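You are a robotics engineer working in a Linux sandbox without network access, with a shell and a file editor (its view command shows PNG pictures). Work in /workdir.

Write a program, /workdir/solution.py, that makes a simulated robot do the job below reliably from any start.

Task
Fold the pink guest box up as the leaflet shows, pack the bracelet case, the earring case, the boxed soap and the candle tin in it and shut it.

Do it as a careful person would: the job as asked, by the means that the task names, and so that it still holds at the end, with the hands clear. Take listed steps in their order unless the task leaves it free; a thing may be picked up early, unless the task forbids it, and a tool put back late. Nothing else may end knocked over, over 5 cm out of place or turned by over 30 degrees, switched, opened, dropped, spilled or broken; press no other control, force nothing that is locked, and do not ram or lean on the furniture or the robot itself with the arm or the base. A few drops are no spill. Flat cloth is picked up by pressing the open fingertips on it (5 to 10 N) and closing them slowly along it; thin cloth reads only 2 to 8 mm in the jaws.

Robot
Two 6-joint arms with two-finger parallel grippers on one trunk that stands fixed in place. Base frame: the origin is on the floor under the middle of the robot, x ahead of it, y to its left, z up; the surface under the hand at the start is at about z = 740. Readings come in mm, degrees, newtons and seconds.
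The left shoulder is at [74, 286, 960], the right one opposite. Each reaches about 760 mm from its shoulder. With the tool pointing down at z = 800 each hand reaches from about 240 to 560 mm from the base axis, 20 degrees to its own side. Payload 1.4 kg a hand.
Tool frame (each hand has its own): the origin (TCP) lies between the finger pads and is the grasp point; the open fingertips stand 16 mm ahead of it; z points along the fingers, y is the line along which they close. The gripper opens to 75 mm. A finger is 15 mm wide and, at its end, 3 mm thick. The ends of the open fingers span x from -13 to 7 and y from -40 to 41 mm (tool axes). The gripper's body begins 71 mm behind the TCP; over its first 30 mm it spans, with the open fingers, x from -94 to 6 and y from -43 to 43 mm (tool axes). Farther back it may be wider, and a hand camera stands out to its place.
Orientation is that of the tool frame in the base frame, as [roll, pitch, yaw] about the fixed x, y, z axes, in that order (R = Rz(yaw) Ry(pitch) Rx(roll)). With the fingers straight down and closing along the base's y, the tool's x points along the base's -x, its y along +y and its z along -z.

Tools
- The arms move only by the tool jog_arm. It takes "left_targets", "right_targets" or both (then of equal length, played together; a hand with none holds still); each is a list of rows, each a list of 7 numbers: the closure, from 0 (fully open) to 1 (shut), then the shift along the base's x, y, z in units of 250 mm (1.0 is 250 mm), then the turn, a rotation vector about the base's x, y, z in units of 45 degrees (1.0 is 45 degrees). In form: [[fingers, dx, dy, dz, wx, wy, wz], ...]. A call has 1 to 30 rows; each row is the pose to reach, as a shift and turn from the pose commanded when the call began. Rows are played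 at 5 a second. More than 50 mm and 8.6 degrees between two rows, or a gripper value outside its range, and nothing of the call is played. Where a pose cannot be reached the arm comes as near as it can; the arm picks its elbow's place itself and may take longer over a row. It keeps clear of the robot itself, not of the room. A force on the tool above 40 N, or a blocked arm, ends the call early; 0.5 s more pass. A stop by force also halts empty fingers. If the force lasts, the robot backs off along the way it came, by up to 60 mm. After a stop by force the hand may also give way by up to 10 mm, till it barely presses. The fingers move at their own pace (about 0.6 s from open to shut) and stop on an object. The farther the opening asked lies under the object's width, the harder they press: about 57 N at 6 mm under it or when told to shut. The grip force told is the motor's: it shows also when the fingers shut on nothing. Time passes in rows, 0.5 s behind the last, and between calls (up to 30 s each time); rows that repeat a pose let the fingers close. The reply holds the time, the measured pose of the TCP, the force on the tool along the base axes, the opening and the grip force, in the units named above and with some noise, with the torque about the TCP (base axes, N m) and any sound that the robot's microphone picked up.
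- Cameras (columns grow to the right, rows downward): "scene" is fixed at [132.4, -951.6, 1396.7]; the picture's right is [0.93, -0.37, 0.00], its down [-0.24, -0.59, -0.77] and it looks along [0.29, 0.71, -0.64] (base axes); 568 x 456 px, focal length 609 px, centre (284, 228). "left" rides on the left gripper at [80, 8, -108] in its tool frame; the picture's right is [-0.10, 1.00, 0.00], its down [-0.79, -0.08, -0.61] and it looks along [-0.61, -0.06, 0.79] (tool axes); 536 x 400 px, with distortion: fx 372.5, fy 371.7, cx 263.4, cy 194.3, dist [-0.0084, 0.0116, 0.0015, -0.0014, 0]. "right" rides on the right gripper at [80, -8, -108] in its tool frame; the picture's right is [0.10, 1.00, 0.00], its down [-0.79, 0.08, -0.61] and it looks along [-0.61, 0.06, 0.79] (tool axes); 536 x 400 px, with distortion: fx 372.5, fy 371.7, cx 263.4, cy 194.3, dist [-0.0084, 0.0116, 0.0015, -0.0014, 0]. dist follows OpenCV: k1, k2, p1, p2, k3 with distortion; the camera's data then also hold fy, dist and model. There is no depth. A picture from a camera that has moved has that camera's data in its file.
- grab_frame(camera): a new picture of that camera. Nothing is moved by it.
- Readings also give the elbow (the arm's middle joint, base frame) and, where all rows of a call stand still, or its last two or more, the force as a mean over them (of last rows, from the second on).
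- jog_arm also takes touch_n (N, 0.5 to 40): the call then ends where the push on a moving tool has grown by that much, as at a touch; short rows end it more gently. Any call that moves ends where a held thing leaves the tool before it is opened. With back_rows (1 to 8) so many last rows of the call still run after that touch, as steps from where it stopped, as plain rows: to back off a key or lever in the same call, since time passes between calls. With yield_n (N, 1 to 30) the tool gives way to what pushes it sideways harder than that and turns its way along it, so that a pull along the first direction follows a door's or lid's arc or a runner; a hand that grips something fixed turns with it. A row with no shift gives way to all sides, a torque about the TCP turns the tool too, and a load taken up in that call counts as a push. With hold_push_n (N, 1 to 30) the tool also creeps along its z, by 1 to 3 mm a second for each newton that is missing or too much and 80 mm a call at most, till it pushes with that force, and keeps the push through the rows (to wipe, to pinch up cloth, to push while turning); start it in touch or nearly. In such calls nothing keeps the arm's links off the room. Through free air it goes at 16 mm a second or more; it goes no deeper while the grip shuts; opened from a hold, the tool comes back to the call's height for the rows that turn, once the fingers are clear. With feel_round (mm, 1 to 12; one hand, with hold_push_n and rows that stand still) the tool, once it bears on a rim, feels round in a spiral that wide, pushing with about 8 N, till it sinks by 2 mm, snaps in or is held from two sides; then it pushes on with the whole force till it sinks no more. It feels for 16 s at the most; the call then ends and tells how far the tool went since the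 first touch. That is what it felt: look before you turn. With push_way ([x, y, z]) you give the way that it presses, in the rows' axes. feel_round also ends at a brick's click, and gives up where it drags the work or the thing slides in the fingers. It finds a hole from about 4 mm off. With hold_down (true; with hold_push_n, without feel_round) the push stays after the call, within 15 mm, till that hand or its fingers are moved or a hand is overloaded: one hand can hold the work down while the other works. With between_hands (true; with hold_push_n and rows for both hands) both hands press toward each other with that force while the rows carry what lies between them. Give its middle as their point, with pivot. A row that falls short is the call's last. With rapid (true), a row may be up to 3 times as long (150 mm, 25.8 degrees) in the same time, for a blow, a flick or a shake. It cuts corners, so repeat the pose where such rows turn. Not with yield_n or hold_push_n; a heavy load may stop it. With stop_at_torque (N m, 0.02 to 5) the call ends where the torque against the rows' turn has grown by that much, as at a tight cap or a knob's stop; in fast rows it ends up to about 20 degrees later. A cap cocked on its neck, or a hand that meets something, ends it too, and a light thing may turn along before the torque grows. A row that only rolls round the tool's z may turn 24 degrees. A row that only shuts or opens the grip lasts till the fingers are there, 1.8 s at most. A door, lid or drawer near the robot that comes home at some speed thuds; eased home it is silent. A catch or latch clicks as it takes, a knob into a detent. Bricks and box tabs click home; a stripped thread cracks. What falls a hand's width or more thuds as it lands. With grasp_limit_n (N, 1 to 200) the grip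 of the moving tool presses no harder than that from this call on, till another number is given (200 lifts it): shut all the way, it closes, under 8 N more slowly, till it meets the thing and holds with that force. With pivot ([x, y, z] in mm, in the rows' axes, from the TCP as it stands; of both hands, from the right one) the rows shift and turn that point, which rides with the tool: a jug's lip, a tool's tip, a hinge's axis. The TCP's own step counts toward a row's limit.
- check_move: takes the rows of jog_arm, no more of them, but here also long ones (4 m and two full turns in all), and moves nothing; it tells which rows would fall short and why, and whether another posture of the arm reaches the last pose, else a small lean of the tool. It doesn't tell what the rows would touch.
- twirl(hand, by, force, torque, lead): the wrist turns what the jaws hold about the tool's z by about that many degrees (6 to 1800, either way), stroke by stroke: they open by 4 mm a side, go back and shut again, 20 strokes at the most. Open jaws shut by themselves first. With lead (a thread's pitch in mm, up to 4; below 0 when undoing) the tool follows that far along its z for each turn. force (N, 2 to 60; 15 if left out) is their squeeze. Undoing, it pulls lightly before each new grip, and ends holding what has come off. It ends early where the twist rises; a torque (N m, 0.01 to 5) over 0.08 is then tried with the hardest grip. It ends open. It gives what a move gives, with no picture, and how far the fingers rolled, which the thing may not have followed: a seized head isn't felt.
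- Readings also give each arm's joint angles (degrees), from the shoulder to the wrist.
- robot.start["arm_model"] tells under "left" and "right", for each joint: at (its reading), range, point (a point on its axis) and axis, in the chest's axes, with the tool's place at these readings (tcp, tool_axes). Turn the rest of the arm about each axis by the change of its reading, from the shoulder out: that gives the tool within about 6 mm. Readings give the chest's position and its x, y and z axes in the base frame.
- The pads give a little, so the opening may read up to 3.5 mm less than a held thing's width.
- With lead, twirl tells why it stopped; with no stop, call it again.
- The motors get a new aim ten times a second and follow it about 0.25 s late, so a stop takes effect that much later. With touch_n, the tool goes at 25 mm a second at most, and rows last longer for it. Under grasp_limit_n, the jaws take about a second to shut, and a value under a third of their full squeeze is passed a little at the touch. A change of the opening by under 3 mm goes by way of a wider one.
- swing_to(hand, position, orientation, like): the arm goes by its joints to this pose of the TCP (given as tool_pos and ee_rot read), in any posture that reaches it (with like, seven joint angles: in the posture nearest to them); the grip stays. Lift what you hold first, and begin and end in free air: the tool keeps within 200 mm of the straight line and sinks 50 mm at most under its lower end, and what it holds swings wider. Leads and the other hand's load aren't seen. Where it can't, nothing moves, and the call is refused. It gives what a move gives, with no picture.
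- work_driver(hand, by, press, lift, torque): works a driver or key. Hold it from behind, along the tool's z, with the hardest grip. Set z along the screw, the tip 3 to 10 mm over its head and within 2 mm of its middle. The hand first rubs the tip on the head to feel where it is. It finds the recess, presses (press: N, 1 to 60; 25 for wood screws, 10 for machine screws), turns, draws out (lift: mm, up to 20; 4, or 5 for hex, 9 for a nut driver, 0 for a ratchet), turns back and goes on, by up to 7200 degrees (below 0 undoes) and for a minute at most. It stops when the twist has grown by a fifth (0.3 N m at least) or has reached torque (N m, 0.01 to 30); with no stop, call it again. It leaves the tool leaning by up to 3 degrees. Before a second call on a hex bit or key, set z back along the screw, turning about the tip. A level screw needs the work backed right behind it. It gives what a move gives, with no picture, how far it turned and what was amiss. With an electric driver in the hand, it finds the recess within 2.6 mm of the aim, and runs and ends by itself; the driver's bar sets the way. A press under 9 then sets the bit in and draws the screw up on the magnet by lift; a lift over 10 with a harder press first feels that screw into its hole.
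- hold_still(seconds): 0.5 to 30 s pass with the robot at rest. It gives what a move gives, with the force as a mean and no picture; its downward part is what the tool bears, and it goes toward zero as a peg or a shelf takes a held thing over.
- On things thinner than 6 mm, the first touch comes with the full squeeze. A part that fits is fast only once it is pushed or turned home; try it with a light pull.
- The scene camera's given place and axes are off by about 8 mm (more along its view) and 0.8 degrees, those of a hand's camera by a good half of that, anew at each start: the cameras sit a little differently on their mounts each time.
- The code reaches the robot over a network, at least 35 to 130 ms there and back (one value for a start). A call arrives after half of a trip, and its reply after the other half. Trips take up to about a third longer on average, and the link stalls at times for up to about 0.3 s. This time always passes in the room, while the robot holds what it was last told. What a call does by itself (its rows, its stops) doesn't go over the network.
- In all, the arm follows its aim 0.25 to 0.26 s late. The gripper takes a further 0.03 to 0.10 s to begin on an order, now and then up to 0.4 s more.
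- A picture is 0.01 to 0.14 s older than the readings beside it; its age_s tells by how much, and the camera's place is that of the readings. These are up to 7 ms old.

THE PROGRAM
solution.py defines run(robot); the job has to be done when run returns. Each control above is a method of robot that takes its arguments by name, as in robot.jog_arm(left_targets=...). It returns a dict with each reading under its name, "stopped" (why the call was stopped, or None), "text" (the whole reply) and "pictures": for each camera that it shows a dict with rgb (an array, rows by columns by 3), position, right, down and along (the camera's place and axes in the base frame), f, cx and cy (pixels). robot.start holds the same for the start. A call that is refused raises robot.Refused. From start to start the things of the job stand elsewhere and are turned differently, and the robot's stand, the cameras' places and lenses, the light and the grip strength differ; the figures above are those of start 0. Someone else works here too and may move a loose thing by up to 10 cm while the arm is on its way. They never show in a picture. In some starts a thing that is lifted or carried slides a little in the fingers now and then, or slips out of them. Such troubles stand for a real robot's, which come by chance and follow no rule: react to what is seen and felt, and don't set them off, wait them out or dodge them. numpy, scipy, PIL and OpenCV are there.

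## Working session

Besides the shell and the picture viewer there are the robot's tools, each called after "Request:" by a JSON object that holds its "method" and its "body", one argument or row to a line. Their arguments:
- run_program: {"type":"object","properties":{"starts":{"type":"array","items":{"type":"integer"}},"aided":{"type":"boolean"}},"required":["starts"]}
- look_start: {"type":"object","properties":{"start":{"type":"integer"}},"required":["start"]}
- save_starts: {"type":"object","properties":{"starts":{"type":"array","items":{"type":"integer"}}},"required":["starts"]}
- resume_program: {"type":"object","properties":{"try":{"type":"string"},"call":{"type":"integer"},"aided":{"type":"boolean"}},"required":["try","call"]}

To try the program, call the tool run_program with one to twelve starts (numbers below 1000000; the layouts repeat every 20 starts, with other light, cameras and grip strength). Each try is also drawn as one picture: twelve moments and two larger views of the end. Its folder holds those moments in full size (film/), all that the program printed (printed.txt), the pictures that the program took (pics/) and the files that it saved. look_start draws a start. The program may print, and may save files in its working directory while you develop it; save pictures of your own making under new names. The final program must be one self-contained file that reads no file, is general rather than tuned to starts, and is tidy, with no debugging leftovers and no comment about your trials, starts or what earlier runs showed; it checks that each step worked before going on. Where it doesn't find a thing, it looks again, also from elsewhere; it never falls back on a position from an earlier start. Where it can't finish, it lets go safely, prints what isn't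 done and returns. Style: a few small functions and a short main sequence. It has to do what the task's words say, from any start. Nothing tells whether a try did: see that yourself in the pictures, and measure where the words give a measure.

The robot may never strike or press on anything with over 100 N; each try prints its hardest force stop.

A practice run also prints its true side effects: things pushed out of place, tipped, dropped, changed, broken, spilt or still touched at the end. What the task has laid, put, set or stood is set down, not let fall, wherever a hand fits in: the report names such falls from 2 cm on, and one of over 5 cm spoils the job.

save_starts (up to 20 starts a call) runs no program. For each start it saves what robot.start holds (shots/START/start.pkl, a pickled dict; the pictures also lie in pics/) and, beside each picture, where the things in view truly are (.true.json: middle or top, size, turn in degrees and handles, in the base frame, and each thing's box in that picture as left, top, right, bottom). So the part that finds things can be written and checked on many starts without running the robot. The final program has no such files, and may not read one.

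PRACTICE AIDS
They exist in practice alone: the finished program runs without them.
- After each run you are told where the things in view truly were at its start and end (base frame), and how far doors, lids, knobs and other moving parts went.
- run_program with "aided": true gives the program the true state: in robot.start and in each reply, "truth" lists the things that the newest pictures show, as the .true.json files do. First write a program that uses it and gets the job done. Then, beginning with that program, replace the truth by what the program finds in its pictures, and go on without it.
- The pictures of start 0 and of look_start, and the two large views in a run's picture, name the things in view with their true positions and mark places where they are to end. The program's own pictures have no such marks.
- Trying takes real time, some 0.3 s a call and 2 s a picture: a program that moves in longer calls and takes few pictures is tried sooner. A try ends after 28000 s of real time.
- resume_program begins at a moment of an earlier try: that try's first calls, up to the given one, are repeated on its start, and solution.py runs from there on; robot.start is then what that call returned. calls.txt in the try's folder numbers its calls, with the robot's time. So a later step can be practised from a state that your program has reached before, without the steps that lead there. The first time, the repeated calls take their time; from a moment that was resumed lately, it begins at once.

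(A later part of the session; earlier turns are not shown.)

```bash
cd /workdir; cat p/b_arm.py
```

```text
# ---------------------------------------------------------------- the arms

LOWEST, HIGHEST = vec(-148, -88, 2, -88, 2, -118), vec(173, 118, 175, 88, 178, 118)
STIFFNESS = vec(1.35, 1.35, 1.35, .2, .2, .2)  # N m per degree
LASH = vec(.155, .03, .03, .07, .04, .04)  # how far a joint trails its reading
TIP = vec(0, 0, 15.5)
OPEN = 75.
BOARD = 752.  # about how high the blank lies
# Errors of an arm's readings: base shift and turn, joint offsets, camera shift and turn, sag per N m.
USUAL_ERRORS = np.r_[np.zeros(18), 0, .03, .03, .4, .65, 0]
ERROR_SPREAD = vec(25, 25, 8, 1.2, 1.2, 4, .5, 2, 2, 3, 3, 3, 5, 5, 5, .45, .45, .45, .001, .05, .1, .3, .2, .001)
# Balls that cover an arm: link, centre, radius, and 1 for a pair on the fingers, 2 for a fixed pair.
BALLS = [(6, 5, 4, 13, 1, 1), (6, -5, 17, -13, 1, 1), (6, 2, 21, -45, 6, 1), (6, -24, 14, -34, 1, 1),
         (6, -69, 15, -47, 4, 1), (6, -23, 21, -67, 3, 1), (6, 1, 32, -76, 4, 2), (6, -83, 35, -83, 5, 2),
         (6, -40, 37, -86, 5, 2), (6, -42, 0, -135, 24, 0), (6, -45, 0, -152, 30, 0), (6, 90, 0, -118, 8, 0),
         (6, 35, 0, -111, 8, 0), (4, -60, 0, 0, 35, 0), (4, 0, 0, -5, 32, 0), (3, 8, 0, 8, 43, 0),
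         (2, 0, 0, 0, 45, 0)] + [(2, -60, 0, z, 34, 0) for z in (50, 100, 150, 200)]
BALLS = np.array([(link, x, y * s, z, r, s * (pair == 1)) for link, x, y, z, r, pair in BALLS
                  for s in ((1, -1) if pair else (1,))], float)
RADII = BALLS[:, 4]
TRUNK = np.array(list(product(np.linspace(-60, 163, 8), range(-420, 421, 30), (784, 864))))

# What a hand is to do: the place midway between its fingertips, its orientation and opening, the force
# that it exerts and where along the closing line, and in how many rows it gets there (0: by the distance).
Aim = namedtuple('Aim', 'p R width force lever rows', defaults=(OPEN, NONE, 0., 0))


class Arm:
    """Kinematics of one arm, with the errors of its readings as calibrated."""

    def __init__(self, name):
        self.name, self.sign = name, 1. if name == 'right' else -1.
        s = self.sign
        self.axes = np.array([Z * s, Y, Y, Y, X * s, Z * s])
        self.pivots = np.array([[60, 0, 960], [80, 0, 960], [80, 0, 1224], [20, 0, 1469], [20, 0, 1543],
                                [20, 0, 1578], [64, 0, 1709.3]]) - Y * 300 * s
        self.mount = vec(80, -8 * s, -108), turn(-Z * 5.57 * s) @ turn(-Y * 37.58) @ turn(Z * 90)
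        self.base = np.eye(3), BOARD * Z
        self.errors = USUAL_ERRORS
        self.travel = np.zeros(6)
        self.q = self.aim = None

    def links(self, q):
        """Orientation and origin of each link, the tool last, in the base frame."""
        R, t, Rs, ts = np.eye(3), NONE, [], []
        for axis, pivot, angle in zip(self.axes, self.pivots, q - vec(0, 0, 0, 0, 90, 0)):
            ts.append(R @ pivot + t)
            R = R @ turn(axis * angle)
            t = ts[-1] - R @ pivot
            Rs.append(R)
        return np.array(Rs + [R]), np.array(ts + [R @ self.pivots[6] + t])

    def pose(self, q):
        Rs, ts = self.links(q)
        return ts[6], Rs[6]

    def angles(self, p, R):
        """Joint angles for a pose of the TCP in the base frame, and the reach that is left."""
        x, y, z = p - R @ vec(44, 0, 166.3) - self.pivots[0]
        M = turn(-Z * atan2(y, x)) @ R
        pitch = atan2(M[0, 2], M[2, 2]) % 360
        r, z = np.hypot(x, y) - 20 - 74 * sin(pitch), z - 74 * cos(pitch)
        elbow = np.degrees(np.arccos(np.clip((r * r + z * z - 264 ** 2 - 252.24 ** 2) / (2 * 264 * 252.24), -1, 1)))
        shoulder = atan2(r, z) - atan2(252.24 * sin(elbow), 264 + 252.24 * cos(elbow))
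        q = vec(self.sign * atan2(y, x), shoulder, elbow + 13.76, pitch - shoulder - elbow - 13.76,
                90 - self.sign * np.degrees(np.arcsin(np.clip(M[1, 2], -1, 1))), self.sign * atan2(M[1, 0], M[1, 1]))
        return q, 512 - np.hypot(r, z)

    def torques(self, q, loads):
        """Joint torques of forces, given as (last joint that bears it, place, force)."""
        Rs, ts = self.links(q)
        axes, torques = np.einsum('kij,kj->ki', Rs[:6], self.axes), np.zeros(6)
        for last, place, force in loads(Rs, ts):
            torques[:last + 1] += (np.cross(force, axes) * (place - ts[:6])).sum(1)[:last + 1] / 1000
        return torques

    def weight(self, q):
        return self.torques(q, lambda Rs, ts: [
            (1, (ts[1] + ts[2]) / 2, -12.75 * Z), (2, (ts[2] + ts[3]) / 2, -9.81 * Z), (3, ts[3], -3.92 * Z),
            (4, ts[4], -3.92 * Z), (5, ts[6] + Rs[6] @ vec(-44, 0, -100), -7.85 * Z)])

    def to_world(self, errors=None):
        e = self.errors if errors is None else errors
        R = turn(e[3:6]) @ self.base[0].T
        return R, e[:3] - R @ self.base[1]

    def tool(self, q, travel=0., errors=None, weight=None):
        """Where the tool truly is in the world at these readings."""
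        e = self.errors if errors is None else errors
        p, R = self.pose(q + e[6:12] + e[18:] * (self.weight(q) if weight is None else weight) - LASH * travel)
        B, t = self.to_world(e)
        return B @ p + t, B @ R

    def camera(self, q, travel, errors=None, weight=None):
        e = self.errors if errors is None else errors
        p, R = self.tool(q, travel, e, weight)
        return p + R @ (self.mount[0] + e[12:15]), R @ turn(e[15:18]) @ self.mount[1]

    def solve(self, aim):
        """True joint angles at an aim, those to command for it, and the room left to the arm's limits."""
        B, t = self.to_world()
        true, reach = self.angles(B.T @ (aim.p - aim.R @ TIP - t), B.T @ aim.R)
        q = true - self.errors[6:12]
        q = q - self.errors[18:] * self.weight(q)
        if aim.force.any():
            point = TIP + Y * aim.lever
            q = q + self.torques(true, lambda Rs, ts: [(5, ts[6] + Rs[6] @ point, B.T @ aim.force)]) / STIFFNESS
        return true, q, min(3 * reach, 3 * min((q - LOWEST).min(), (HIGHEST - q).min(), q[2] - 22))

    def balls(self, q, width):
        Rs, ts = self.links(q)
        link = BALLS[:, 0].astype(int)
        return np.einsum('kij,kj->ki', Rs[link], BALLS[:, 1:4] + BALLS[:, 5:] * Y * width / 2) + ts[link]

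    def room(self, pairs):
        """How far the balls of the arm, as it lies and as commanded, are from the trunk, the leaflet and the table."""
        B, t = self.to_world()
        trunk = np.hypot(np.maximum(pairs[..., 0] - 155, 0), np.maximum(abs(pairs[..., 2] - 823) - 39, 0))
        x, y, z = np.moveaxis(pairs[..., 0, :, :] @ B.T + t, -1, 0)
        leaflet = np.maximum((235 - x) * cos(20) + z * sin(20), y - 170)
        return min((trunk - RADII).min() - 12, (leaflet - RADII).min() - 8, (z - RADII)[..., BALLS[:, 5] == 0].min() - 8)

    def survey(self, aims, things=None):
        """The room that the arm has by itself through these aims, and its balls as it lies and as commanded."""
        room, balls = 99., []
        for aim in aims:
            true, q, slack = self.solve(aim)
            if slack < 0:
                return slack - 100, None
            pair = np.array([self.balls(true, aim.width), self.balls(q, aim.width)])
            room = min(room, slack + 5, self.room(pair))
            if things is not None:
                room = min(room, hand_gap(aim, things) + 5)
            balls.append(pair)
        return room, np.array(balls)


def hand_gap(aim, points):
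    """Least distance from the fingers, the gripper's body and the camera to some points."""
    x, y, z = ((points - aim.p) @ aim.R + TIP).T
    up, out = 15.5 - z, abs(y) - aim.width / 2
    finger = np.max([-up, x - 7, (-x - 6 - .93 * up) * .73, -out, out - np.maximum(2 + .16 * up, .37 * up - 1.2),
                     up - 87], 0)
    body = np.max([z + 71, -z - 230, x - 6, -94 - x, abs(y) - 45], 0)
    camera = np.max([z + 88, -z - 145, x - 105, -x, abs(y) - 32], 0)
    return min(finger.min(), body.min(), camera.min())


def arm_gap(a, b):
    """Least distance between two arms, each given by its balls at several aims."""
    gaps = np.linalg.norm(a[:, None, :, :, None] - b[None, :, :, None], axis=-1) - RADII[:, None] - RADII
    return gaps.min() - 14


def between(a, b, t):
    return Aim(a.p + (b.p - a.p) * t, turn(turn_of(b.R @ a.R.T) * t) @ a.R, a.width + (b.width - a.width) * t,
               a.force + (b.force - a.force) * t, a.lever + (b.lever - a.lever) * t)


def raised(aim, height):
    return aim._replace(p=vec(*aim.p[:2], max(aim.p[2], height)), force=NONE, rows=0)


class Robot:
    """Moves the two arms by aims in the world frame."""

    def __init__(self, link):
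        self.link, self.reading = link, link.start
        self.left, self.right = Arm('left'), Arm('right')
        self.box = Box()
        self.items = things_to_pack()
        self.clicks, self.held = 0, False
        for arm in (self.left, self.right):
            self.settle(arm)

    def other(self, arm):
        return self.left if arm is self.right else self.right

    def width(self, arm):
        return self.reading[arm.name + '_width']

    def joints(self, arm):
        R = Rotation.from_euler('xyz', self.reading[arm.name + '_ee_rot'], degrees=True).as_matrix()
        return arm.angles(vec(*self.reading[arm.name + '_tool_pos']), R)[0]

    def now(self, arm):
        p, R = arm.tool(self.joints(arm), arm.travel)
        return Aim(p + R @ TIP, R, min(OPEN, self.width(arm)))

    def settle(self, arm):
        """Takes the measured pose as the commanded one."""
        arm.q, arm.aim = self.joints(arm), self.now(arm)

    def play(self, arm, rows, **options):
        """Plays rows of (joint angles, opening), cut to the length that the robot takes."""
        steps, q, longest = [], arm.q, 2.8 if options.get('rapid') else 1
        for goal, width in rows:
            for n in count(1):
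                way = [q + (goal - q) * k / n for k in range(n + 1)]
                poses = [arm.pose(q) for q in way]
                if all(max(norm(p1 - p0) / 44, norm(turn_of(R1 @ R0.T)) / 8.1) < longest
                       for (p0, R0), (p1, R1) in zip(poses, poses[1:])):
                    break
            steps += [(q, width) for q in way[1:]]
            q = goal
        for first in range(0, len(steps), 30):
            (p0, R0), targets = arm.pose(arm.q), []
            for q, width in steps[first:first + 30]:
                p, R = arm.pose(q)
                targets.append([float(np.clip(1 - width / OPEN, 0, 1)), *((p - p0) / 250).tolist(),
                                *(turn_of(R @ R0.T) / 45).tolist()])
                arm.travel, arm.q = np.clip(arm.travel + (q - arm.q) / .4, -1, 1), q
            self.reading = self.link.jog_arm(**{arm.name + '_targets': targets}, **options)
            self.clicks += self.reading['text'].count('click')
            if self.reading['stopped'] or 'out of reach' in self.reading['text']:
                self.settle(arm)
                raise HeldUp(f'the {arm.name} arm was held up')

    def trace(self, arm, start, aims, pace=14):
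        """Rows along straight lines through the aims."""
        rows = []
        for aim in aims:
            n = aim.rows or int(max(norm(aim.p - start.p) / pace, norm(turn_of(aim.R @ start.R.T)) / 7.5,
                                    norm(aim.force - start.force) / 6) + 1)
            for k in range(1, n + 1):
                step = between(start, aim, k / n)
                _, q, slack = arm.solve(step)
                if slack < -8:
                    raise Failed(f'the {arm.name} arm does not reach')
                rows.append((q, step.width))
            start = aim
        return rows

    def move(self, arm, *aims, pace=14, **options):
        rows = self.trace(arm, arm.aim, aims, pace)
        arm.aim = aims[-1]._replace(rows=0)
        self.play(arm, rows, **options)

    def shut(self, arm, force, *aims):
        """Shuts the jaws with a limited force, moving through the aims or else at rest."""
        rows = self.trace(arm, arm.aim, aims or [arm.aim._replace(rows=3)])
        arm.aim = (aims[-1] if aims else arm.aim)._replace(width=0., rows=0)
        self.play(arm, [(q, 0.) for q, _ in rows], grasp_limit_n=force)

    def swing(self, arm, aim):
        """Goes to an aim in free air by an absolute command, so that the commanded pose is known exactly."""
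        q = arm.solve(aim)[1]
        p, R = arm.pose(q)
        try:
            self.reading = self.link.swing_to(hand=arm.name, position=p.tolist(), like=np.insert(q, 2, 0).tolist(),
                                              orientation=Rotation.from_matrix(R).as_euler('xyz', degrees=True).tolist())
        except self.link.Refused:
            raise HeldUp(f'the {arm.name} arm could not swing') from None
        arm.q, arm.aim = q, aim._replace(width=self.width(arm), rows=0)

    def home_in(self, arm):
        """Shifts the command until the hand stands at its aim; gives the shift."""
        aim, shift = arm.aim, NONE
        for _ in range(3):
            miss = (aim.p - self.now(arm).p) * (1, 1, 0)
            if norm(miss) < 1.2:
                break
            shift = shift + miss
            self.move(arm, aim._replace(p=aim.p + shift, rows=2))
        note('   home', shift, aim.p - self.now(arm).p)
        return shift

    def wait(self, seconds):
        self.reading = self.link.hold_still(seconds=seconds)

    def lying(self, arm):
        """The balls of an arm as it stands."""
        return np.array([[arm.balls(arm.solve(arm.aim)[0], arm.aim.width), arm.balls(arm.q, arm.aim.width)]])

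    def fly(self, arm, aim, over=None):
        """Up, across by the joints and down to the aim; round the other arm if that is in the way."""
        over = self.clearance(arm.aim.p, aim.p) if over is None else over
        start, end = self.highest(arm, arm.aim, over), self.highest(arm, aim, over)
        best = None
        for ahead, aside in ((0, 0), (40, 0), (0, 60), (40, 60), (0, 120), (80, 0)):
            detour = [a._replace(p=a.p + vec(ahead, -aside * arm.sign, 0)) for a in (start, end) if ahead or aside]
            _, qs, slacks = zip(*map(arm.solve, [start, *detour, end]))
            way = np.array([[arm.balls(a + (b - a) * t, max(aim.width, arm.aim.width))] * 2
                            for a, b in zip(qs, qs[1:]) for t in np.linspace(0, 1, 9)])
            room = min(arm_gap(way, self.lying(self.other(arm))), arm.room(way), *slacks[1:-1])
            if best is None or room > best[0] + 3:
                best = room, qs
            if room > 0:
                break
        loose = [arm.aim._replace(force=NONE)] if arm.aim.force.any() else []
        rows = self.trace(arm, arm.aim, loose + [start], 28) if start.p[2] > arm.aim.p[2] + 1 or loose else []
        rows += [(q, aim.width) for q in best[1][1:]]
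        if end.p[2] > aim.p[2] + 1:
            rows += self.trace(arm, end, [aim._replace(rows=0)], 22)
        arm.aim = aim._replace(rows=0)
        try:
            self.play(arm, rows)
        except HeldUp:
            if self.reading['stopped']:
                raise
            self.swing(arm, end)
            self.move(arm, aim._replace(rows=0))

    def clearance(self, a, b):
        """The height at which a hand passes over all that lies between two places."""
        points = self.things()
        near = np.linalg.norm(points[:, None, :2] - np.linspace(a, b, 9)[:, :2], axis=2).min(1) < 110
        return points[near, 2].max(initial=30) + 36

    @staticmethod
    def highest(arm, aim, height):
        """The aim raised to a height, or as near to it as the arm reaches."""
        while arm.solve(raised(aim, height))[2] < 0 and height > aim.p[2]:
            height -= 8
        return raised(aim, height)

    def in_base(self, arm):
        """Where the box is for an arm."""
        B, t = arm.to_world()
        return (self.box.at - t) @ B

    def rest(self, arm, aside=250):
        """The aim at which a hand waits beside the box."""
        (B, t), (x, y, _) = arm.to_world(), self.in_base(arm)
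        place = B @ vec(np.clip(x - 60, 290, 380), y - aside * arm.sign, 0) + t
        return Aim(vec(*place[:2], max(130, self.things()[:, 2].max() + 35)), B @ down(), arm.aim.width)

    def park(self, arm):
        rest = self.rest(arm)
        if norm(rest.p - arm.aim.p) > 30 or norm(turn_of(rest.R @ arm.aim.R.T)) > 10:
            self.fly(arm, rest)

    def things(self, box=True, but=None):
        """Points that a hand has to keep off."""
        rims = self.box.rims()
        return np.vstack([FAR_OFF, rims[(rims[:, 2] > 22) & box]] + [item.rim() for item in self.items if item is not but])

    def choose(self, plans, things=None, holds=None, least=-8, enough=18):
        """Of plans, given as (arm, aims), the one that leaves most room; with holds, also the other hand's aim.

        Without holds, the other hand steps aside if it has to."""
        best, others, near = (-np.inf, None, None, None), {}, self.things()
        for rank, (arm, aims) in enumerate(plans):
            if best[0] > enough - .01 * rank:
                break
            other = self.other(arm)
            room, balls = arm.survey(aims[::max(1, len(aims) // 6)] + aims[-1:], things)
            if arm not in others and room > -50:
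                ways = holds(other) if holds else [self.rest(other, d) for d in (250, 330, 420) if not other.aim.force.any()]
                others[arm] = [(99., self.lying(other), None)] * (not holds) + [(*other.survey([a], near), a) for a in ways]
            for place, (own, other_balls, hold) in enumerate(others.get(arm, ())):
                cost = .01 * (rank + place) + 3 * (place > 0 and not holds)
                if min(room, own, enough) - cost > max(best[0], -50):
                    score = min(room, own, arm_gap(balls, other_balls), enough) - cost
                    if score > best[0]:
                        best = score, arm, aims, hold
        room, arm, aims, hold = best
        if room < min(enough, 12) - 3.5: note('room', arm and arm.name, round(room, 2))
        if room < least:
            raise Failed('the hands have no room')
        if hold and not holds:
            self.fly(self.other(arm), hold)
        return arm, aims, hold
```

```bash
cd /workdir; cat p/c_see.py
```

```text
# ---------------------------------------------------------------- pictures

def fit(misses, prior, spread, start=None, rounds=3):
    """Robust least squares with a prior; the misses come in units of their noise.  Gives values and covariance."""
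    x = prior if start is None else start
    for _ in range(rounds):
        r = misses(x)
        J = np.array([misses(x + step) - r for step in np.diag(spread) / 1000]).T * 1000
        trust = 1 / (1 + (r / max(2, 2.5 * np.median(abs(r)))) ** 2)
        covariance = np.linalg.inv(J.T @ (J * trust[:, None]) + np.eye(len(x)))
        x = x - spread * (covariance @ (J.T @ (trust * r) + (x - prior) / spread))
    return x, covariance * np.outer(spread, spread)


def camera_pose(picture):
    u, _, v = np.linalg.svd(np.array([picture[axis] for axis in ('right', 'down', 'along')], float).T)
    return vec(*picture['position']), u @ v


def hand_hulls(width):
    """Corners of the two fingers and of the gripper's body in the tool frame, with a margin."""
    fingers = [[(x, s * (width / 2 + y), z) for xs, ys, z in (((-8, 9), (-3, 5), 18), ((-90, 9), (-3, 38), -71))
                for x in xs for y in ys] for s in (1, -1)]
    return [np.array(hull, float) for hull in fingers + [list(product((-94, 6), (-90, 90), (-66, -100)))]]


class View:
    """A picture and the pose of its camera in the world."""

    def __init__(self, picture, p, R):
        self.p, self.R, self.picture = p, R, picture
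        self.rgb = cv2.GaussianBlur(picture['rgb'].astype(np.float32), (0, 0), .8)
        red, green, blue = np.log(self.rgb + 10).transpose(2, 0, 1)
        self.tone = np.dstack([green, red - green, blue - green])
        self.pink = red - green + np.minimum(blue - green, 0)
        self.votes = np.clip((self.pink - .17) * 12, -1, 1)
        self.free = np.ones(red.shape, np.float32)

    def project(self, points, p=None, R=None):
        x, y, z = ((points - (self.p if p is None else p)) @ (self.R if R is None else R)).T
        x, y, picture = x / np.maximum(z, 5), y / np.maximum(z, 5), self.picture
        k1, k2, p1, p2 = picture.get('dist', [0] * 4)[:4]
        r = np.minimum(x * x + y * y, 2)
        k = 1 + k1 * r + k2 * r * r + 2 * (p1 * y + p2 * x)
        return np.array([picture['f'] * (x * k + p2 * r) + picture['cx'],
                         picture.get('fy', picture['f']) * (y * k + p1 * r) + picture['cy']]).T

    def hide(self, hull):
        hull = hull[(hull - self.p) @ self.R[:, 2] > 15]
        if len(hull):
            cv2.fillConvexPoly(self.free, cv2.convexHull(self.project(hull).astype(np.int32)), 0)

    def read(self, image, pixels):
        """Values at some pixels; NaN where nothing is seen."""
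        grid = pixels.reshape(len(pixels), -1, 2).astype(np.float32)
        values, free = (cv2.remap(layer, grid, None, cv2.INTER_LINEAR) for layer in (image, self.free))
        values[free < .99] = np.nan
        return values.reshape(pixels.shape[:-1] + image.shape[2:])

    @cached_property
    def lines(self):
        """How near each pixel is to a sharp edge, for three tolerances and twelve directions."""
        gx, gy = (cv2.Sobel(self.tone * np.float32((1, 2, 2)), -1, 1 - k, k) / 8 for k in (0, 1))
        a, b = (cv2.GaussianBlur(part.sum(2), (0, 0), 1) for part in (gx * gx - gy * gy, 2 * gx * gy))
        angle, steep = np.arctan2(b, a) / 2, np.hypot(a, b) ** .5
        rows, columns = np.indices(steep.shape, np.float32)
        near, far = ([cv2.remap(steep, columns + d * np.cos(angle), rows + d * np.sin(angle), cv2.INTER_LINEAR)
                      for d in (-reach, reach)] for reach in (1, 4))
        sharp = np.maximum(steep - .8 * np.minimum(*far), 0) * (steep >= np.maximum(*near))
        sharp = np.uint8(255 * sharp ** 2 / (sharp ** 2 + .009 ** 2))
        ways = [sharp * (abs(np.sin(angle - np.pi * k / 12)) > .93) for k in range(12)]
        return {size: np.array([cv2.GaussianBlur(cv2.dilate(way, np.ones((size, size))), (0, 0), size / 3) for way in ways])
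                for size in (3, 7, 13)}

    def across(self, points, alongs, outs):
        """Pixels of points on edges, and the directions in the picture along and across these edges."""
        pixels = self.project(points)
        along = self.project(points + alongs) - pixels
        along /= np.linalg.norm(along, axis=1, keepdims=True) + 1e-9
        normal = along[:, ::-1] * (1, -1)
        return pixels, along, normal * np.sign(((self.project(points + outs) - pixels) * normal).sum(1, keepdims=True))

    def drops(self, edges, reach):
        """How steeply the pink ends at steps across each edge."""
        pixels, along, normal = self.across(*edges)
        steps = np.arange(-reach - 3, reach + 3.1, .5)
        line = pixels[:, None] + normal[:, None] * (steps[:, None] + .55)
        pink = sum(self.read(self.pink, line + along[:, None] * shift) for shift in (-2, 0, 2)) / 3
        return pixels, normal, steps[5:-5], -ndimage.gaussian_filter1d(pink, 1.6, order=1, truncate=3)[:, 5:-5] / .03

    def find_edges(self, edges, reach):
        """Which edges are seen within reach of where they are expected, their pixels and their normals."""
        pixels, normal, steps, drop = self.drops(edges, reach)
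        peak = np.nan_to_num(np.minimum(drop, 1 + drop / 5) * np.exp(-(steps / reach / 1.3) ** 2))[:, 1:-1].argmax(1) + 1
        before, top, after = (drop[np.arange(len(peak)), peak + k] for k in (-1, 0, 1))
        offset = steps[peak] + np.clip((before - after) / np.minimum(before + after - 2 * top, -1e-6) / 4, -1.5, 1.5)
        found = (top > .6) & np.isfinite(offset)
        return found, (pixels + normal * offset[:, None])[found], normal[found]


# ---------------------------------------------------------------- seeing the box

def blank_map():
    """The number of the panel at each mm of the flat blank, counted from 1."""
    numbers = np.zeros((800, 800), np.uint8)
    for number, (_, _, _, outline) in enumerate(PANELS.values(), 1):
        cv2.fillPoly(numbers, [np.round(outline[:, 1::-1] + 400).astype(np.int32)], number)
    return numbers


def blank_edges():
    """Points along the outlines of the flat panels: panel, place, directions along and out, is it cut, is it a slot's."""
    rows = []
    for number, outline in [*enumerate(panel[3] for panel in PANELS.values()), *((0, slot) for slot in SLOTS)]:
        for a, b in zip(outline, np.roll(outline, -1, 0)):
            along = (b - a) / norm(b - a)
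            for point in np.linspace(a + 3 * along, b - 3 * along, int(norm(b - a) / 5) * (norm(b - a) > 9)):
                x, y, _ = np.round(point + 2.4 * np.cross(along, Z) + 400).astype(int)
                rows.append((number, point, along, np.cross(along, Z), BLANK[x, y] == 0, len(outline) == 2))
    return [np.array(column) for column in zip(*rows)]


SLOTS = [np.array([(30 * s, 85.7, 0), (65 * s, 85.7, 0)]) for s in (1, -1)]
BLANK = blank_map()
EDGES = blank_edges()


def depth(Rs, ts, eye, points):
    """Where the sight lines to some points first meet a panel, as shares of their lengths."""
    start = np.einsum('kij,ki->kj', Rs, eye - ts)[:, None]
    ways = (points - eye) @ Rs
    shares = (-CARD / 2 - start[..., 2]) / (ways[..., 2] + 1e-9)
    x, y = np.clip(start[..., :2] + ways[..., :2] * shares[..., None] + 400.5, 0, 799).astype(int).transpose(2, 0, 1)
    return np.where((BLANK[x, y] == np.arange(1, len(Rs) + 1)[:, None]) & (shares > 0), shares, np.inf).min(0)


def stacked(box):
    return [np.array(column) for column in zip(*list(box.frames().values())[1:])]


def box_edges(box, eye, names=PANELS):
    """The edges where pink ends as seen from a place: their panels and flat places, and how they lie in the world."""
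    Rs, ts = stacked(box)
    panel, flat, along, out, cut, slot = (column[np.isin(EDGES[0], [list(PANELS).index(n) for n in names])] for column in EDGES)
    below = ((eye - ts) * Rs[:, :, 2]).sum(1)[panel] < -CARD / 2
    flat = flat - np.outer(below, Z) * CARD
    flat = flat - np.outer(slot, 1.7 * np.ones(3)) * out
    point, along, out, back = (np.einsum('kij,kj->ki', Rs[panel], v) for v in (flat, along, out, np.outer(2 * below - 1, Z)))
    point = point + ts[panel]
    shown = depth(Rs, ts, eye, point) > 1 - 8 / np.linalg.norm(point - eye, axis=1)
    beside = np.cross(along, point - eye)
    beside *= np.sign((beside * (out + .2 * back)).sum(1, keepdims=True)) / np.linalg.norm(beside, axis=1, keepdims=True)
    bare = np.isinf(depth(Rs, ts, eye, point + 2.4 * beside)) & np.isinf(depth(Rs, ts, eye, point + 7 * beside))
    keep = shown & (bare | slot | cut & ((out * (eye - point)).sum(1) > .4 * np.linalg.norm(point - eye, axis=1)))
    return panel[keep], flat[keep], (point[keep], along[keep], beside[keep])


def search_blank(views, box, reach, turns):
    """Slides and turns the flat blank to where it best covers the pink in the pictures."""
    steps = np.arange(-reach - 400, reach + 400, 4.)
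    grid = np.stack([*np.meshgrid(steps, steps, indexing='ij'), np.zeros((len(steps),) * 2)], -1) + box.at
    votes = sum(np.nan_to_num(view.read(view.votes, view.project(grid.reshape(-1, 3)).reshape(len(steps), -1, 2)))
                for view in views)
    best = (-np.inf,)
    for yaw in box.yaw + turns:
        shape = ndimage.rotate(BLANK[::4, ::4] > 0, yaw, reshape=False, order=0)
        pattern = 2. * shape - ndimage.binary_dilation(shape, iterations=9)
        scores = cv2.matchTemplate(votes.astype(np.float32), pattern.astype(np.float32), cv2.TM_CCORR)
        best = max(best, (scores.max() / shape.sum(), yaw, np.unravel_index(scores.argmax(), scores.shape)))
    return best[0], box.at + vec(*best[2], 0) * 4 - (X + Y) * reach, best[1]


def place_camera(view, box, reaches):
    """Corrects a camera's pose by the edges of the flat blank; gives its covariance, or None if they do not fit."""
    p, R, x = view.p, view.R, np.zeros(6)
    for reach in reaches:
        edges = box_edges(box, view.p)[2]
        found, pixels, normals = view.find_edges(edges, reach)
        if found.sum() < 50:
            return None

        def misses(x):
            return ((view.project(edges[0][found], p + x[:3], turn(x[3:]) @ R) - pixels) * normals).sum(1) / max(.3, reach / 16)

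        x, covariance = fit(misses, np.zeros(6), vec(30, 30, 30, 4, 4, 4), x)
        view.p, view.R = p + x[:3], turn(x[3:]) @ R
    expected = np.isfinite(view.read(view.pink, view.project(edges[0]))).sum()
    if (abs(misses(x)) < 4).sum() < .66 * expected: note('   camera', x, expected, (abs(misses(x)) < 4).sum(), np.median(abs(misses(x))).round(2))
    return covariance * 12 if (abs(misses(x)) < 4).sum() > .6 * expected else None


def take(robot, arm):
    """A picture of a hand's camera, with what the hands hide left out."""
    picture = robot.link.grab_frame(camera=arm.name)['pictures'][arm.name]
    p, R = camera_pose(picture)
    R = R @ arm.mount[1].T
    q = arm.angles(p - R @ arm.mount[0], R)[0]
    view = View(picture, *arm.camera(q, arm.travel))
    view.q = q
    p, R = arm.tool(q, arm.travel)
    for hulls in zip(hand_hulls(robot.width(arm)), hand_hulls(robot.width(arm) if robot.held else arm.aim.width)):
        view.hide(np.vstack(hulls) @ R.T + p)
    B, t = arm.to_world()
    view.hide(TRUNK @ B.T + t)
    other = robot.other(arm)
    B, t = other.to_world()
    for centre, radius in zip(robot.lying(other)[0, 0] @ B.T + t, RADII + 14):
        view.hide(centre + radius * np.array([(cos(a), sin(a), 0) for a in range(0, 360, 45)]) @ view.R.T)
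    record(robot, arm, view)
    return view


def viewpoint(arm, target, yaw, tilt, toward, distance):
    """The aim at which a hand's camera has a target in the middle of its free view."""
    R = down(yaw, tilt, toward)
    return Aim(target - R @ (arm.mount[0] + vec(-sin(25), 0, cos(25)) * distance - TIP), R, 0.)


def in_sight(arm, aim, target):
    """Whether the trunk leaves the view from an aim to a target and its surroundings free."""
    B, t = arm.to_world()
    eye, target = (aim.p + aim.R @ (arm.mount[0] - TIP) - t) @ B, (target - t) @ B
    return np.interp(TRUNK[-1, 2], (target[2], eye[2]), (target[0], eye[0])) > TRUNK[-1, 0] + 45


def find_blank(robot):
    """Makes the flat blank the world frame."""
    arms = sorted((robot.left, robot.right), key=lambda arm: -arm.sign * arm.aim.p[1])
    for ahead, aside in ((300, 190), (360, 110), (280, 330)):
        for arm in arms:
            robot.fly(arm, Aim(vec(ahead, -aside * arm.sign, 215), down(15 * arm.sign), 0.), 0)
            note('   offset', robot.joints(arm) - arm.q)
            robot.swing(arm, arm.aim)
            note('   offset', robot.joints(arm) - arm.q)
        views = [take(robot, arm) for arm in arms]
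        picture = robot.link.grab_frame(camera='scene')['pictures']['scene']
        p, R = camera_pose(picture)
        views.append(View(picture, p - BOARD * Z, R))
        views[-1].free[views[-1].rgb.max(2) < 105] = 0
        robot.box.at = vec(400, 0, 0)
        score, at, yaw = search_blank(views, robot.box, 400, np.arange(-40, 41, 2.))
        note('blank', score, at, yaw)
        if score > .5:
            robot.box.at = np.zeros(3)
            for arm in arms:
                arm.base = turn(Z * yaw), at + BOARD * Z
                robot.settle(arm)
            return
    raise Failed('the blank was not found')


def calibrate(robot, arm):
    """Finds the errors of an arm's readings from pictures of the flat blank."""
    dice, aims, sights = np.random.default_rng(1), [], []
    for yaw in np.linspace(-95, 95, 12) * arm.sign:
        for _ in range(300):
            target = vec(dice.uniform(-110, 110), dice.uniform(-150, 150) - 60 - 70 * arm.sign, 0)
            aim = viewpoint(arm, target, yaw + dice.uniform(-30, 30), dice.uniform(0, 38), dice.uniform(0, 360),
                            dice.uniform(250, 360))
            room, balls = arm.survey([aim])
            if aim.p[2] > 75 and room > 20 and in_sight(arm, aim, target) and arm_gap(balls, robot.lying(robot.other(arm))) > 30:
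                aims.append(aim)
                break

    def misses(errors):
        poses = [arm.camera(q, travel, errors, weight) for q, travel, weight, *_ in sights]
        return np.concatenate([scale @ np.r_[p - at, turn_of(R @ axes.T)] for (p, R), (*_, at, axes, scale) in zip(poses, sights)])

    for aim in aims:
        robot.fly(arm, aim, 0)
        view = take(robot, arm)
        if len(sights) < 3:
            _, at, yaw = search_blank([view], robot.box, 80, np.arange(-8, 9, 2.))
            view.p, view.R = turn(-Z * yaw) @ (view.p - at), turn(-Z * yaw) @ view.R
        covariance = place_camera(view, robot.box, (30, 30, 20, 12, 8, 5, 3, 3))
        if covariance is not None:
            scale = np.linalg.cholesky(np.linalg.inv(covariance + np.diag([.35 ** 2] * 3 + [.09 ** 2] * 3))).T
            sights.append((view.q, arm.travel, arm.weight(view.q), view.p, view.R, scale))
            arm.errors, _ = fit(misses, USUAL_ERRORS, ERROR_SPREAD, arm.errors, 4)
    if len(sights) < 6:
        raise Failed(f'the {arm.name} camera does not see the blank well')
    note(arm.name, len(sights), np.array2string(arm.errors, precision=2), np.sqrt((misses(arm.errors).reshape(-1, 6) ** 2).mean(1)))
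    arm.aim = robot.now(arm)


def look(robot, arm, target, yaw, distance=310):
    """Takes a picture of a target from about this yaw and distance."""
    leans = [(0, 0)] + list(product((15, 30), (0, 90 * arm.sign, 180))) + [(45, 0)]
    aims = [viewpoint(arm, target, yaw + more, *lean, distance - less)
            for less, more, lean in product((0, 40, 80), (0, -25, 25, -50, 50), leans)]
    aims.sort(key=lambda aim: not in_sight(arm, aim, target))
    _, (aim,), _ = robot.choose([(arm, [aim]) for aim in aims], robot.things(), enough=12)
    robot.fly(arm, aim)
    return take(robot, arm)


def cover(view, box):
    """How well the box covers the pink in a picture, in pixels."""
    shape = np.zeros(view.pink.shape, np.uint8)
    for R, t, panel in zip(*stacked(box), PANELS.values()):
        corners = view.project((panel[3] - Z * CARD / 2) @ R.T + t)
        cv2.fillPoly(shape, [np.round(corners * 8).astype(np.int32)], 1, shift=3)
    return float((view.votes * view.free)[shape > 0].sum())


def edge_votes(view, box, names):
    """For each edge point of some panels, whether the pink ends there: from -1 to 1, and 0 if it is not in sight."""
    edges = box_edges(box, view.p, names)[2]
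    return np.nan_to_num(np.clip(view.drops(edges, 2)[3].max(1) - .8, -.6, 1)) if len(edges[0]) else np.zeros(0)


def fit_box(box, views, names):
    """Moves the box and bends the named creases to fit some pictures; gives the share of its edges that then fit,
    and how uncertain the bends are."""
    def put(x):
        box.at, box.yaw = vec(*x[:2], 0), x[2]
        box.bend.update(zip(names, x[3:]))
        return box

    def score(x, moving=()):
        put(x)
        return sum(cover(view, box) / 30 + edge_votes(view, box, moving).sum() for view in views)

    guess = x = vec(*box.at[:2], box.yaw, *(box.bend[name] for name in names))
    for step in (24, 8, 3):
        for _ in range(8):
            ways = [x] + [x + np.r_[way, np.zeros(len(names))] * step * sign for sign in (1, -1)
                          for way in (X, Y, Z / 4, np.r_[box.way(-1, 0, 0)[:2], .25])]
            x = max(ways, key=score)
            if x is ways[0]:
                break
        for k, name in enumerate(names, 3):
            least, most = (-70, 125) if 'ear' in name else (0, 125)
            ways = [np.r_[x[:k], bend, x[k + 1:]] for bend in np.arange(least, most, 2.5 if step < 5 else 5)]
            x = max(ways, key=lambda x: score(x, family(name) * (step < 5)) - abs(x[k] - guess[k]) / 15)

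    for reach in (8, 5, 3, 3):
        sights = []
        for view in views:
            panel, flat, edges = box_edges(put(x), view.p)
            found, pixels, normals = view.find_edges(edges, reach)
            sights.append((view, panel[found], flat[found], pixels, normals))

        def misses(x):
            Rs, ts = stacked(put(x))
            return np.concatenate([((view.project(np.einsum('kij,kj->ki', Rs[panel], flat) + ts[panel]) - pixels) * normals).sum(1)
                                   for view, panel, flat, pixels, normals in sights] + [[0]]) / .7

        x, covariance = fit(misses, x, np.r_[8, 8, 3, [10] * len(names)])
    votes = np.concatenate([edge_votes(view, put(x), PANELS) for view in views])
    return (votes > 0).sum() / ((votes != 0).sum() + 12), np.sqrt(np.diag(covariance))


def see(robot, arm, *names):
    """Looks where the box is and how the named creases are bent."""
    box, views = robot.box, []
    y = np.mean([PANELS[name][3][:, 1].mean() for name in names] or [0])
    y = -100 * arm.sign if abs(y) < 50 else .85 * y
    yaw = heading(arm.aim.R @ down())
    for x, yaw in ((-15, yaw), (15, yaw - 55 * np.sign(yaw - 25 * arm.sign))):
        TAG[0] = f'see {len(views)} ' + ','.join(names)
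        views.append(look(robot, arm, box.place(x, y, 15), yaw))
    fit_box(robot, views, names)
```

```bash
cd /workdir; cat p/c_see2.py p/d_pack.py
```

```text
# ---------------------------------------------------------------- seeing the items

def item_edges(item):
    """Points on an item's edges in its own axes: place, direction, the normals of both faces there, and weight."""
    half, rows = item.size / 2, []
    if item.round:
        for out in (vec(cos(a), sin(a), 0) for a in range(0, 360, 20)):
            rows += [(out * share * half + up * half, np.cross(Z, out), side, up, weight / 18) for share, up, side, weight
                     in ((.8, Z, Z, .6), (1, Z, out, .4), (1, -Z, out, .3))]
    else:
        for (along, one, two), s, t in product(((X, Y, Z), (Y, X, Z), (Z, X, Y)), (1, -1), (1, -1)):
            shares = (-.4, .4) if along is Z else (-.8, -.4, 0, .4, .8)
            rows += [(along * half * k + (s * one + t * two) * (half - .5), along, s * one, t * two,
                      .05 if two is Z and t > 0 else .025) for k in shares]
    return [np.array(column) for column in zip(*rows)]


def item_fits(view, item, ats, Rs, tolerance):
    """For many poses of an item: how much of its edges the picture shows, and how much of them is in sight."""
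    flat, along, one, two, weight = item_edges(item)
    points, eyes = ats[:, None] + flat @ Rs.transpose(0, 2, 1), np.einsum('nij,ni->nj', Rs, view.p - ats)
    facing = np.maximum(*(eyes @ normal.T - (flat * normal).sum(1) for normal in (one, two))) > 0
    pixels, ahead = (view.project(p.reshape(-1, 3)).reshape(len(ats), -1, 2) for p in (points, points + along @ Rs.transpose(0, 2, 1)))
    way = np.round(np.arctan2(*(ahead - pixels).T[::-1]).T * 12 / np.pi).astype(int) % 12
    inside = np.clip(pixels + .5, 0, vec(*view.free.shape[::-1]) - 1)
    column, row = inside.astype(int).transpose(2, 0, 1)
    weight = weight * facing * (inside == pixels + .5).all(2) * view.free[row, column]
    return (weight * view.lines[tolerance][way, row, column]).sum(1) / 255, weight.sum(1)


def tint_fits(view, item, ats, Rs):
    """For many poses of an item: how far the colour of its top is off, from 0 to 1, and 0 where it is not in sight."""
    points = ats[:, None] + (item.outline(30) * (.9 if item.round else .7) + Z * item.size[2] / 2) @ Rs.transpose(0, 2, 1)
    off = np.linalg.norm(view.tone[..., 1:] - np.float32(view.card + item.tint), axis=2)
    off = view.read(np.clip(off / (.2 if item.round else .08) - .5, 0, 1), view.project(points.reshape(-1, 3)).reshape(len(ats), -1, 2))
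    return np.nan_to_num(off).mean(1)


def refine_item(item, views, at, R, spread):
    """The pose near a guess at which an item best fits some pictures; also how well it fits and how much is in sight."""
    dice, mean, scatter = np.random.default_rng(0), np.zeros(6), spread
    for tolerance in (13, 13, 7, 7, 7, 3, 3, 3, 3):
        tries = mean + dice.normal(size=(300, 6)) * scatter
        Rs = Rotation.from_rotvec(np.radians(tries[:, 3:])).as_matrix() @ R
        shown, sight = np.sum([item_fits(view, item, at + tries[:, :3], Rs, tolerance) for view in views], 0)
        best = np.argsort(.3 * sight - shown + .006 * ((tries / spread) ** 2).sum(1))[:24]
        mean, scatter = tries[best].mean(0), tries[best].std(0) + .04 * spread
    return at + mean[:3], turn(mean[3:]) @ R, (shown / (sight + .05))[best].mean(), sight[best].mean()


def fit_item(item, view, spread=(8, 8, 3, 3, 3, 6)):
    """Corrects an item's pose by a close picture; False if it is not there."""
    at, R, share, sight = refine_item(item, [view], item.at, item.R, vec(*spread))
    note('   fit', item.name, at - item.at, round(share, 2), round(sight, 2))
    if share < .5 or sight < .35:
        return False
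    item.at, item.R = at, R
    return True


def spot_item(item, views, area):
    """Searches some pictures for an item that lies in an area (x from, to, y from, to); gives the best finds."""
    yaws = np.arange(0, 1 if item.round else 90 if item.size[0] == item.size[1] else 180, 12.)
    grid = np.array([(x, y, item.size[2] / 2 - 6) for x in np.arange(*area[:2], 7) for y in np.arange(*area[2:], 7)])
    level = np.tile(np.eye(3), (len(grid), 1, 1))
    grid = grid[np.any([(tint_fits(view, item, grid, level) < .7) & (item_fits(view, item, grid, level, 13)[1] > .4)
                        for view in views], 0)]
    if not len(grid):
        return []
    ats, Rs = np.repeat(grid, len(yaws), 0), np.array([turn(Z * yaw) for yaw in yaws] * len(grid))

    def merit(ats, Rs, tolerance):
        fits = [(*item_fits(view, item, ats, Rs, tolerance), tint_fits(view, item, ats, Rs)) for view in views]
        shown, sight, off = np.sum(fits, 0)
        return (shown - .5 * off) / (sight + .4), sight

    scores, finds = merit(ats, Rs, 13)[0], []
    for _ in range(6):
        k = scores.argmax()
        at, R, _, _ = refine_item(item, views, ats[k], Rs[k], vec(5, 5, 4, 7, 7, 6))
        finds.append((*np.ravel(merit(at[None], R[None], 3)), at, R))
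        scores[np.linalg.norm(ats - ats[k], axis=1) < 15] = -9
    return sorted(finds, key=lambda find: -find[0])


def find_items(robot, items):
    """Looks over both ends of the board for some items."""
# ---------------------------------------------------------------- moving the items

def grip_aim(item, at, yaw, spin, lean, clearance):
    """The jaws across an item that lies so, the hand leaning about their closing line."""
    across = item.size[0 if spin % 180 == 90 else 1]
    return Aim(at - 4.5 * Z, down(yaw + spin, lean, yaw + spin), min(OPEN, across + clearance))


def carry_plans(robot, item, goals, leans, skews):
    """Ways to pick an item up and set it down at one of the goals, given as (middle, yaw)."""
    spins = range(0, 360, 30 if item.round else 180 if item.size[0] > OPEN else 90)
    arm, things, plans = robot.right if item.round else robot.left, robot.things(but=item), []
    for skew, lean, spin in product(skews, leans, spins):
        pick = grip_aim(item, item.at, heading(item.R) + skew, spin, lean, 24 + abs(skew))
        if len(plans) < 300 and arm.survey([pick, raised(pick, pick.p[2] + 30)], things)[0] > -8:
            puts = [grip_aim(item, at, yaw, again, lean, 8 + abs(skew)) for (at, yaw), again in product(goals, spins)
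                    if item.size[0] == item.size[1] or (again - spin) % 180 == 0]
            plans += [(arm, [pick, raised(put, 80), put]) for put in puts]
    return plans


def pick_up(robot, arm, item, pick):
    """Looks again from just above the item and grasps it; False if it was not there."""
    robot.fly(arm, robot.highest(arm, pick._replace(p=pick.p + 20 * Z - 14 * pick.R[:, 2], width=OPEN), pick.p[2] + 64))
    at, yaw, TAG[0] = item.at, heading(item.R), 'pick ' + item.name
    if not fit_item(robot, item, [take(robot, arm)]) or norm(item.at - at) > 25:
        return False
    pick = pick._replace(p=pick.p + item.at - at, R=turn(Z * (heading(item.R) - yaw)) @ pick.R)
    robot.move(arm, pick._replace(p=pick.p + 26 * Z))
    pick = pick._replace(p=pick.p + robot.home_in(arm))
    robot.move(arm, pick._replace(rows=4), pick._replace(rows=1))
    tell(robot, 'at', arm)
    if robot.now(arm).p[2] < item.at[2] + 4:
        robot.shut(arm, 30)
        tell(robot, 'shut', arm)
        robot.held = robot.width(arm) > item.size[1] - 8
    if not robot.held:
        robot.move(arm, pick._replace(rows=3), pick._replace(p=pick.p + 30 * Z))
    return robot.held


def put_down(robot, arm, item, put, goal):
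    """Carries the item, sees how it sits in the jaws and sets it down with its middle at the goal."""
    hand, held = robot.now(arm), put._replace(width=0.)
    seat, axes, item.at = hand.R.T @ (item.at - hand.p), hand.R.T @ item.R, None
    robot.fly(arm, raised(held, max(held.p[2] + 25, robot.clearance(held.p, held.p) - 10)))
    hand, TAG[0] = robot.now(arm), 'held ' + item.name
    item.at, item.R = hand.p + hand.R @ seat, hand.R @ axes
    fit_item(robot, item, [take(robot, arm)])
    slid, axes = hand.R.T @ (item.at - hand.p), hand.R.T @ item.R
    note('   seat', seat, slid)
    held = held._replace(p=goal - held.R @ slid)
    robot.move(arm, held._replace(p=held.p + 30 * Z))
    held = held._replace(p=held.p + robot.home_in(arm))
    robot.move(arm, held._replace(p=held.p + 8 * Z), held._replace(force=-4 * Z, rows=4))
    tell(robot, 'down', arm)
    hand, put = robot.now(arm), held._replace(width=put.width)
    item.at, item.R, robot.held = hand.p + hand.R @ slid, turn(Z * heading(hand.R @ axes)), False
    robot.move(arm, put._replace(rows=3), put._replace(rows=1), raised(put, 70))
    robot.move(arm, raised(put, 70)._replace(width=OPEN, rows=2))
    TAG[0] = 'put ' + item.name
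    fit_item(robot, item, [take(robot, arm)])


def shift_item(robot, item, goals, leans, skews=(0,), least=-8):
    """Picks an item up and sets it down at one of the goals."""
    for _ in range(4):
        plans = carry_plans(robot, item, goals, leans, skews)
        arm, (pick, _, put), _ = robot.choose(plans, robot.things(but=item), least=least, enough=9)
        if pick_up(robot, arm, item, pick):
            return put_down(robot, arm, item, put, put.p + 4.5 * Z)
        find_items(robot, [item])
    raise Failed(f'the {item.name} could not be grasped')


def free_places(robot, item, zone):
    """Level places for an item, clear of a zone and of the other items, the best first."""
    others, places, handy = robot.things(False, item), [], robot.box.at[0] - robot.in_base(robot.left)[0] + 390
    for x, y, yaw in product(range(-120, 121, 20), range(240, 500, 20), (0, 90)[:1 + (item.size[0] > item.size[1])]):
        at = vec(x, -60 - y if item.round else y, 0)
        outline = item.outline(16) @ turn(Z * yaw).T + at
        on_board = (abs(outline[:, :2] - (0, -22)) < (150, 435)).all(1)
        if on_board.all() or abs(outline[:, 1] + 22).min() > 448:
            room = min(distance(outline, zone) - 10, 2 * (distance(outline, others) - 25), 70)
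            if room > 0:
                level = -CARD if on_board.all() else -12
                cost = .1 * abs(y) + .6 * max(abs(x - handy) - 50, 0) - room - 2 * level
                places.append((cost, at + Z * (level + item.size[2] / 2), yaw))
    return [place[1:] for place in sorted(places, key=lambda place: place[0])[:12]]


def set_aside(robot, item, zone):
    shift_item(robot, item, free_places(robot, item, zone), (0, 15, -15, 30, -30, 38, 44), (0, 15, -15, 28, -28))


def clear(robot, zone):
    """Moves the items out of a zone, given as points."""
    for item in robot.items:
        if distance(item.rim(), zone) < 9:
            note('in the way', item.name)
            set_aside(robot, item, np.vstack([zone, robot.box.rims()]))


def pack(robot, item):
    box = robot.box
    for least in (3, 0, -3, -6, -8):
        goals = [(box.place(*item.place, item.size[2] / 2), box.yaw)]
        try:
            shift_item(robot, item, goals, (0, 12, 24, -12, -24), least=least)
        except HeldUp:
            raise
        except Failed:
            set_aside(robot, item, box.rims())
            continue
        if norm((item.at - goals[0][0])[:2]) < 7 and item.at[2] < item.size[2] / 2 + 4:
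            return
    raise Failed(f'the {item.name} is not in its place')
```

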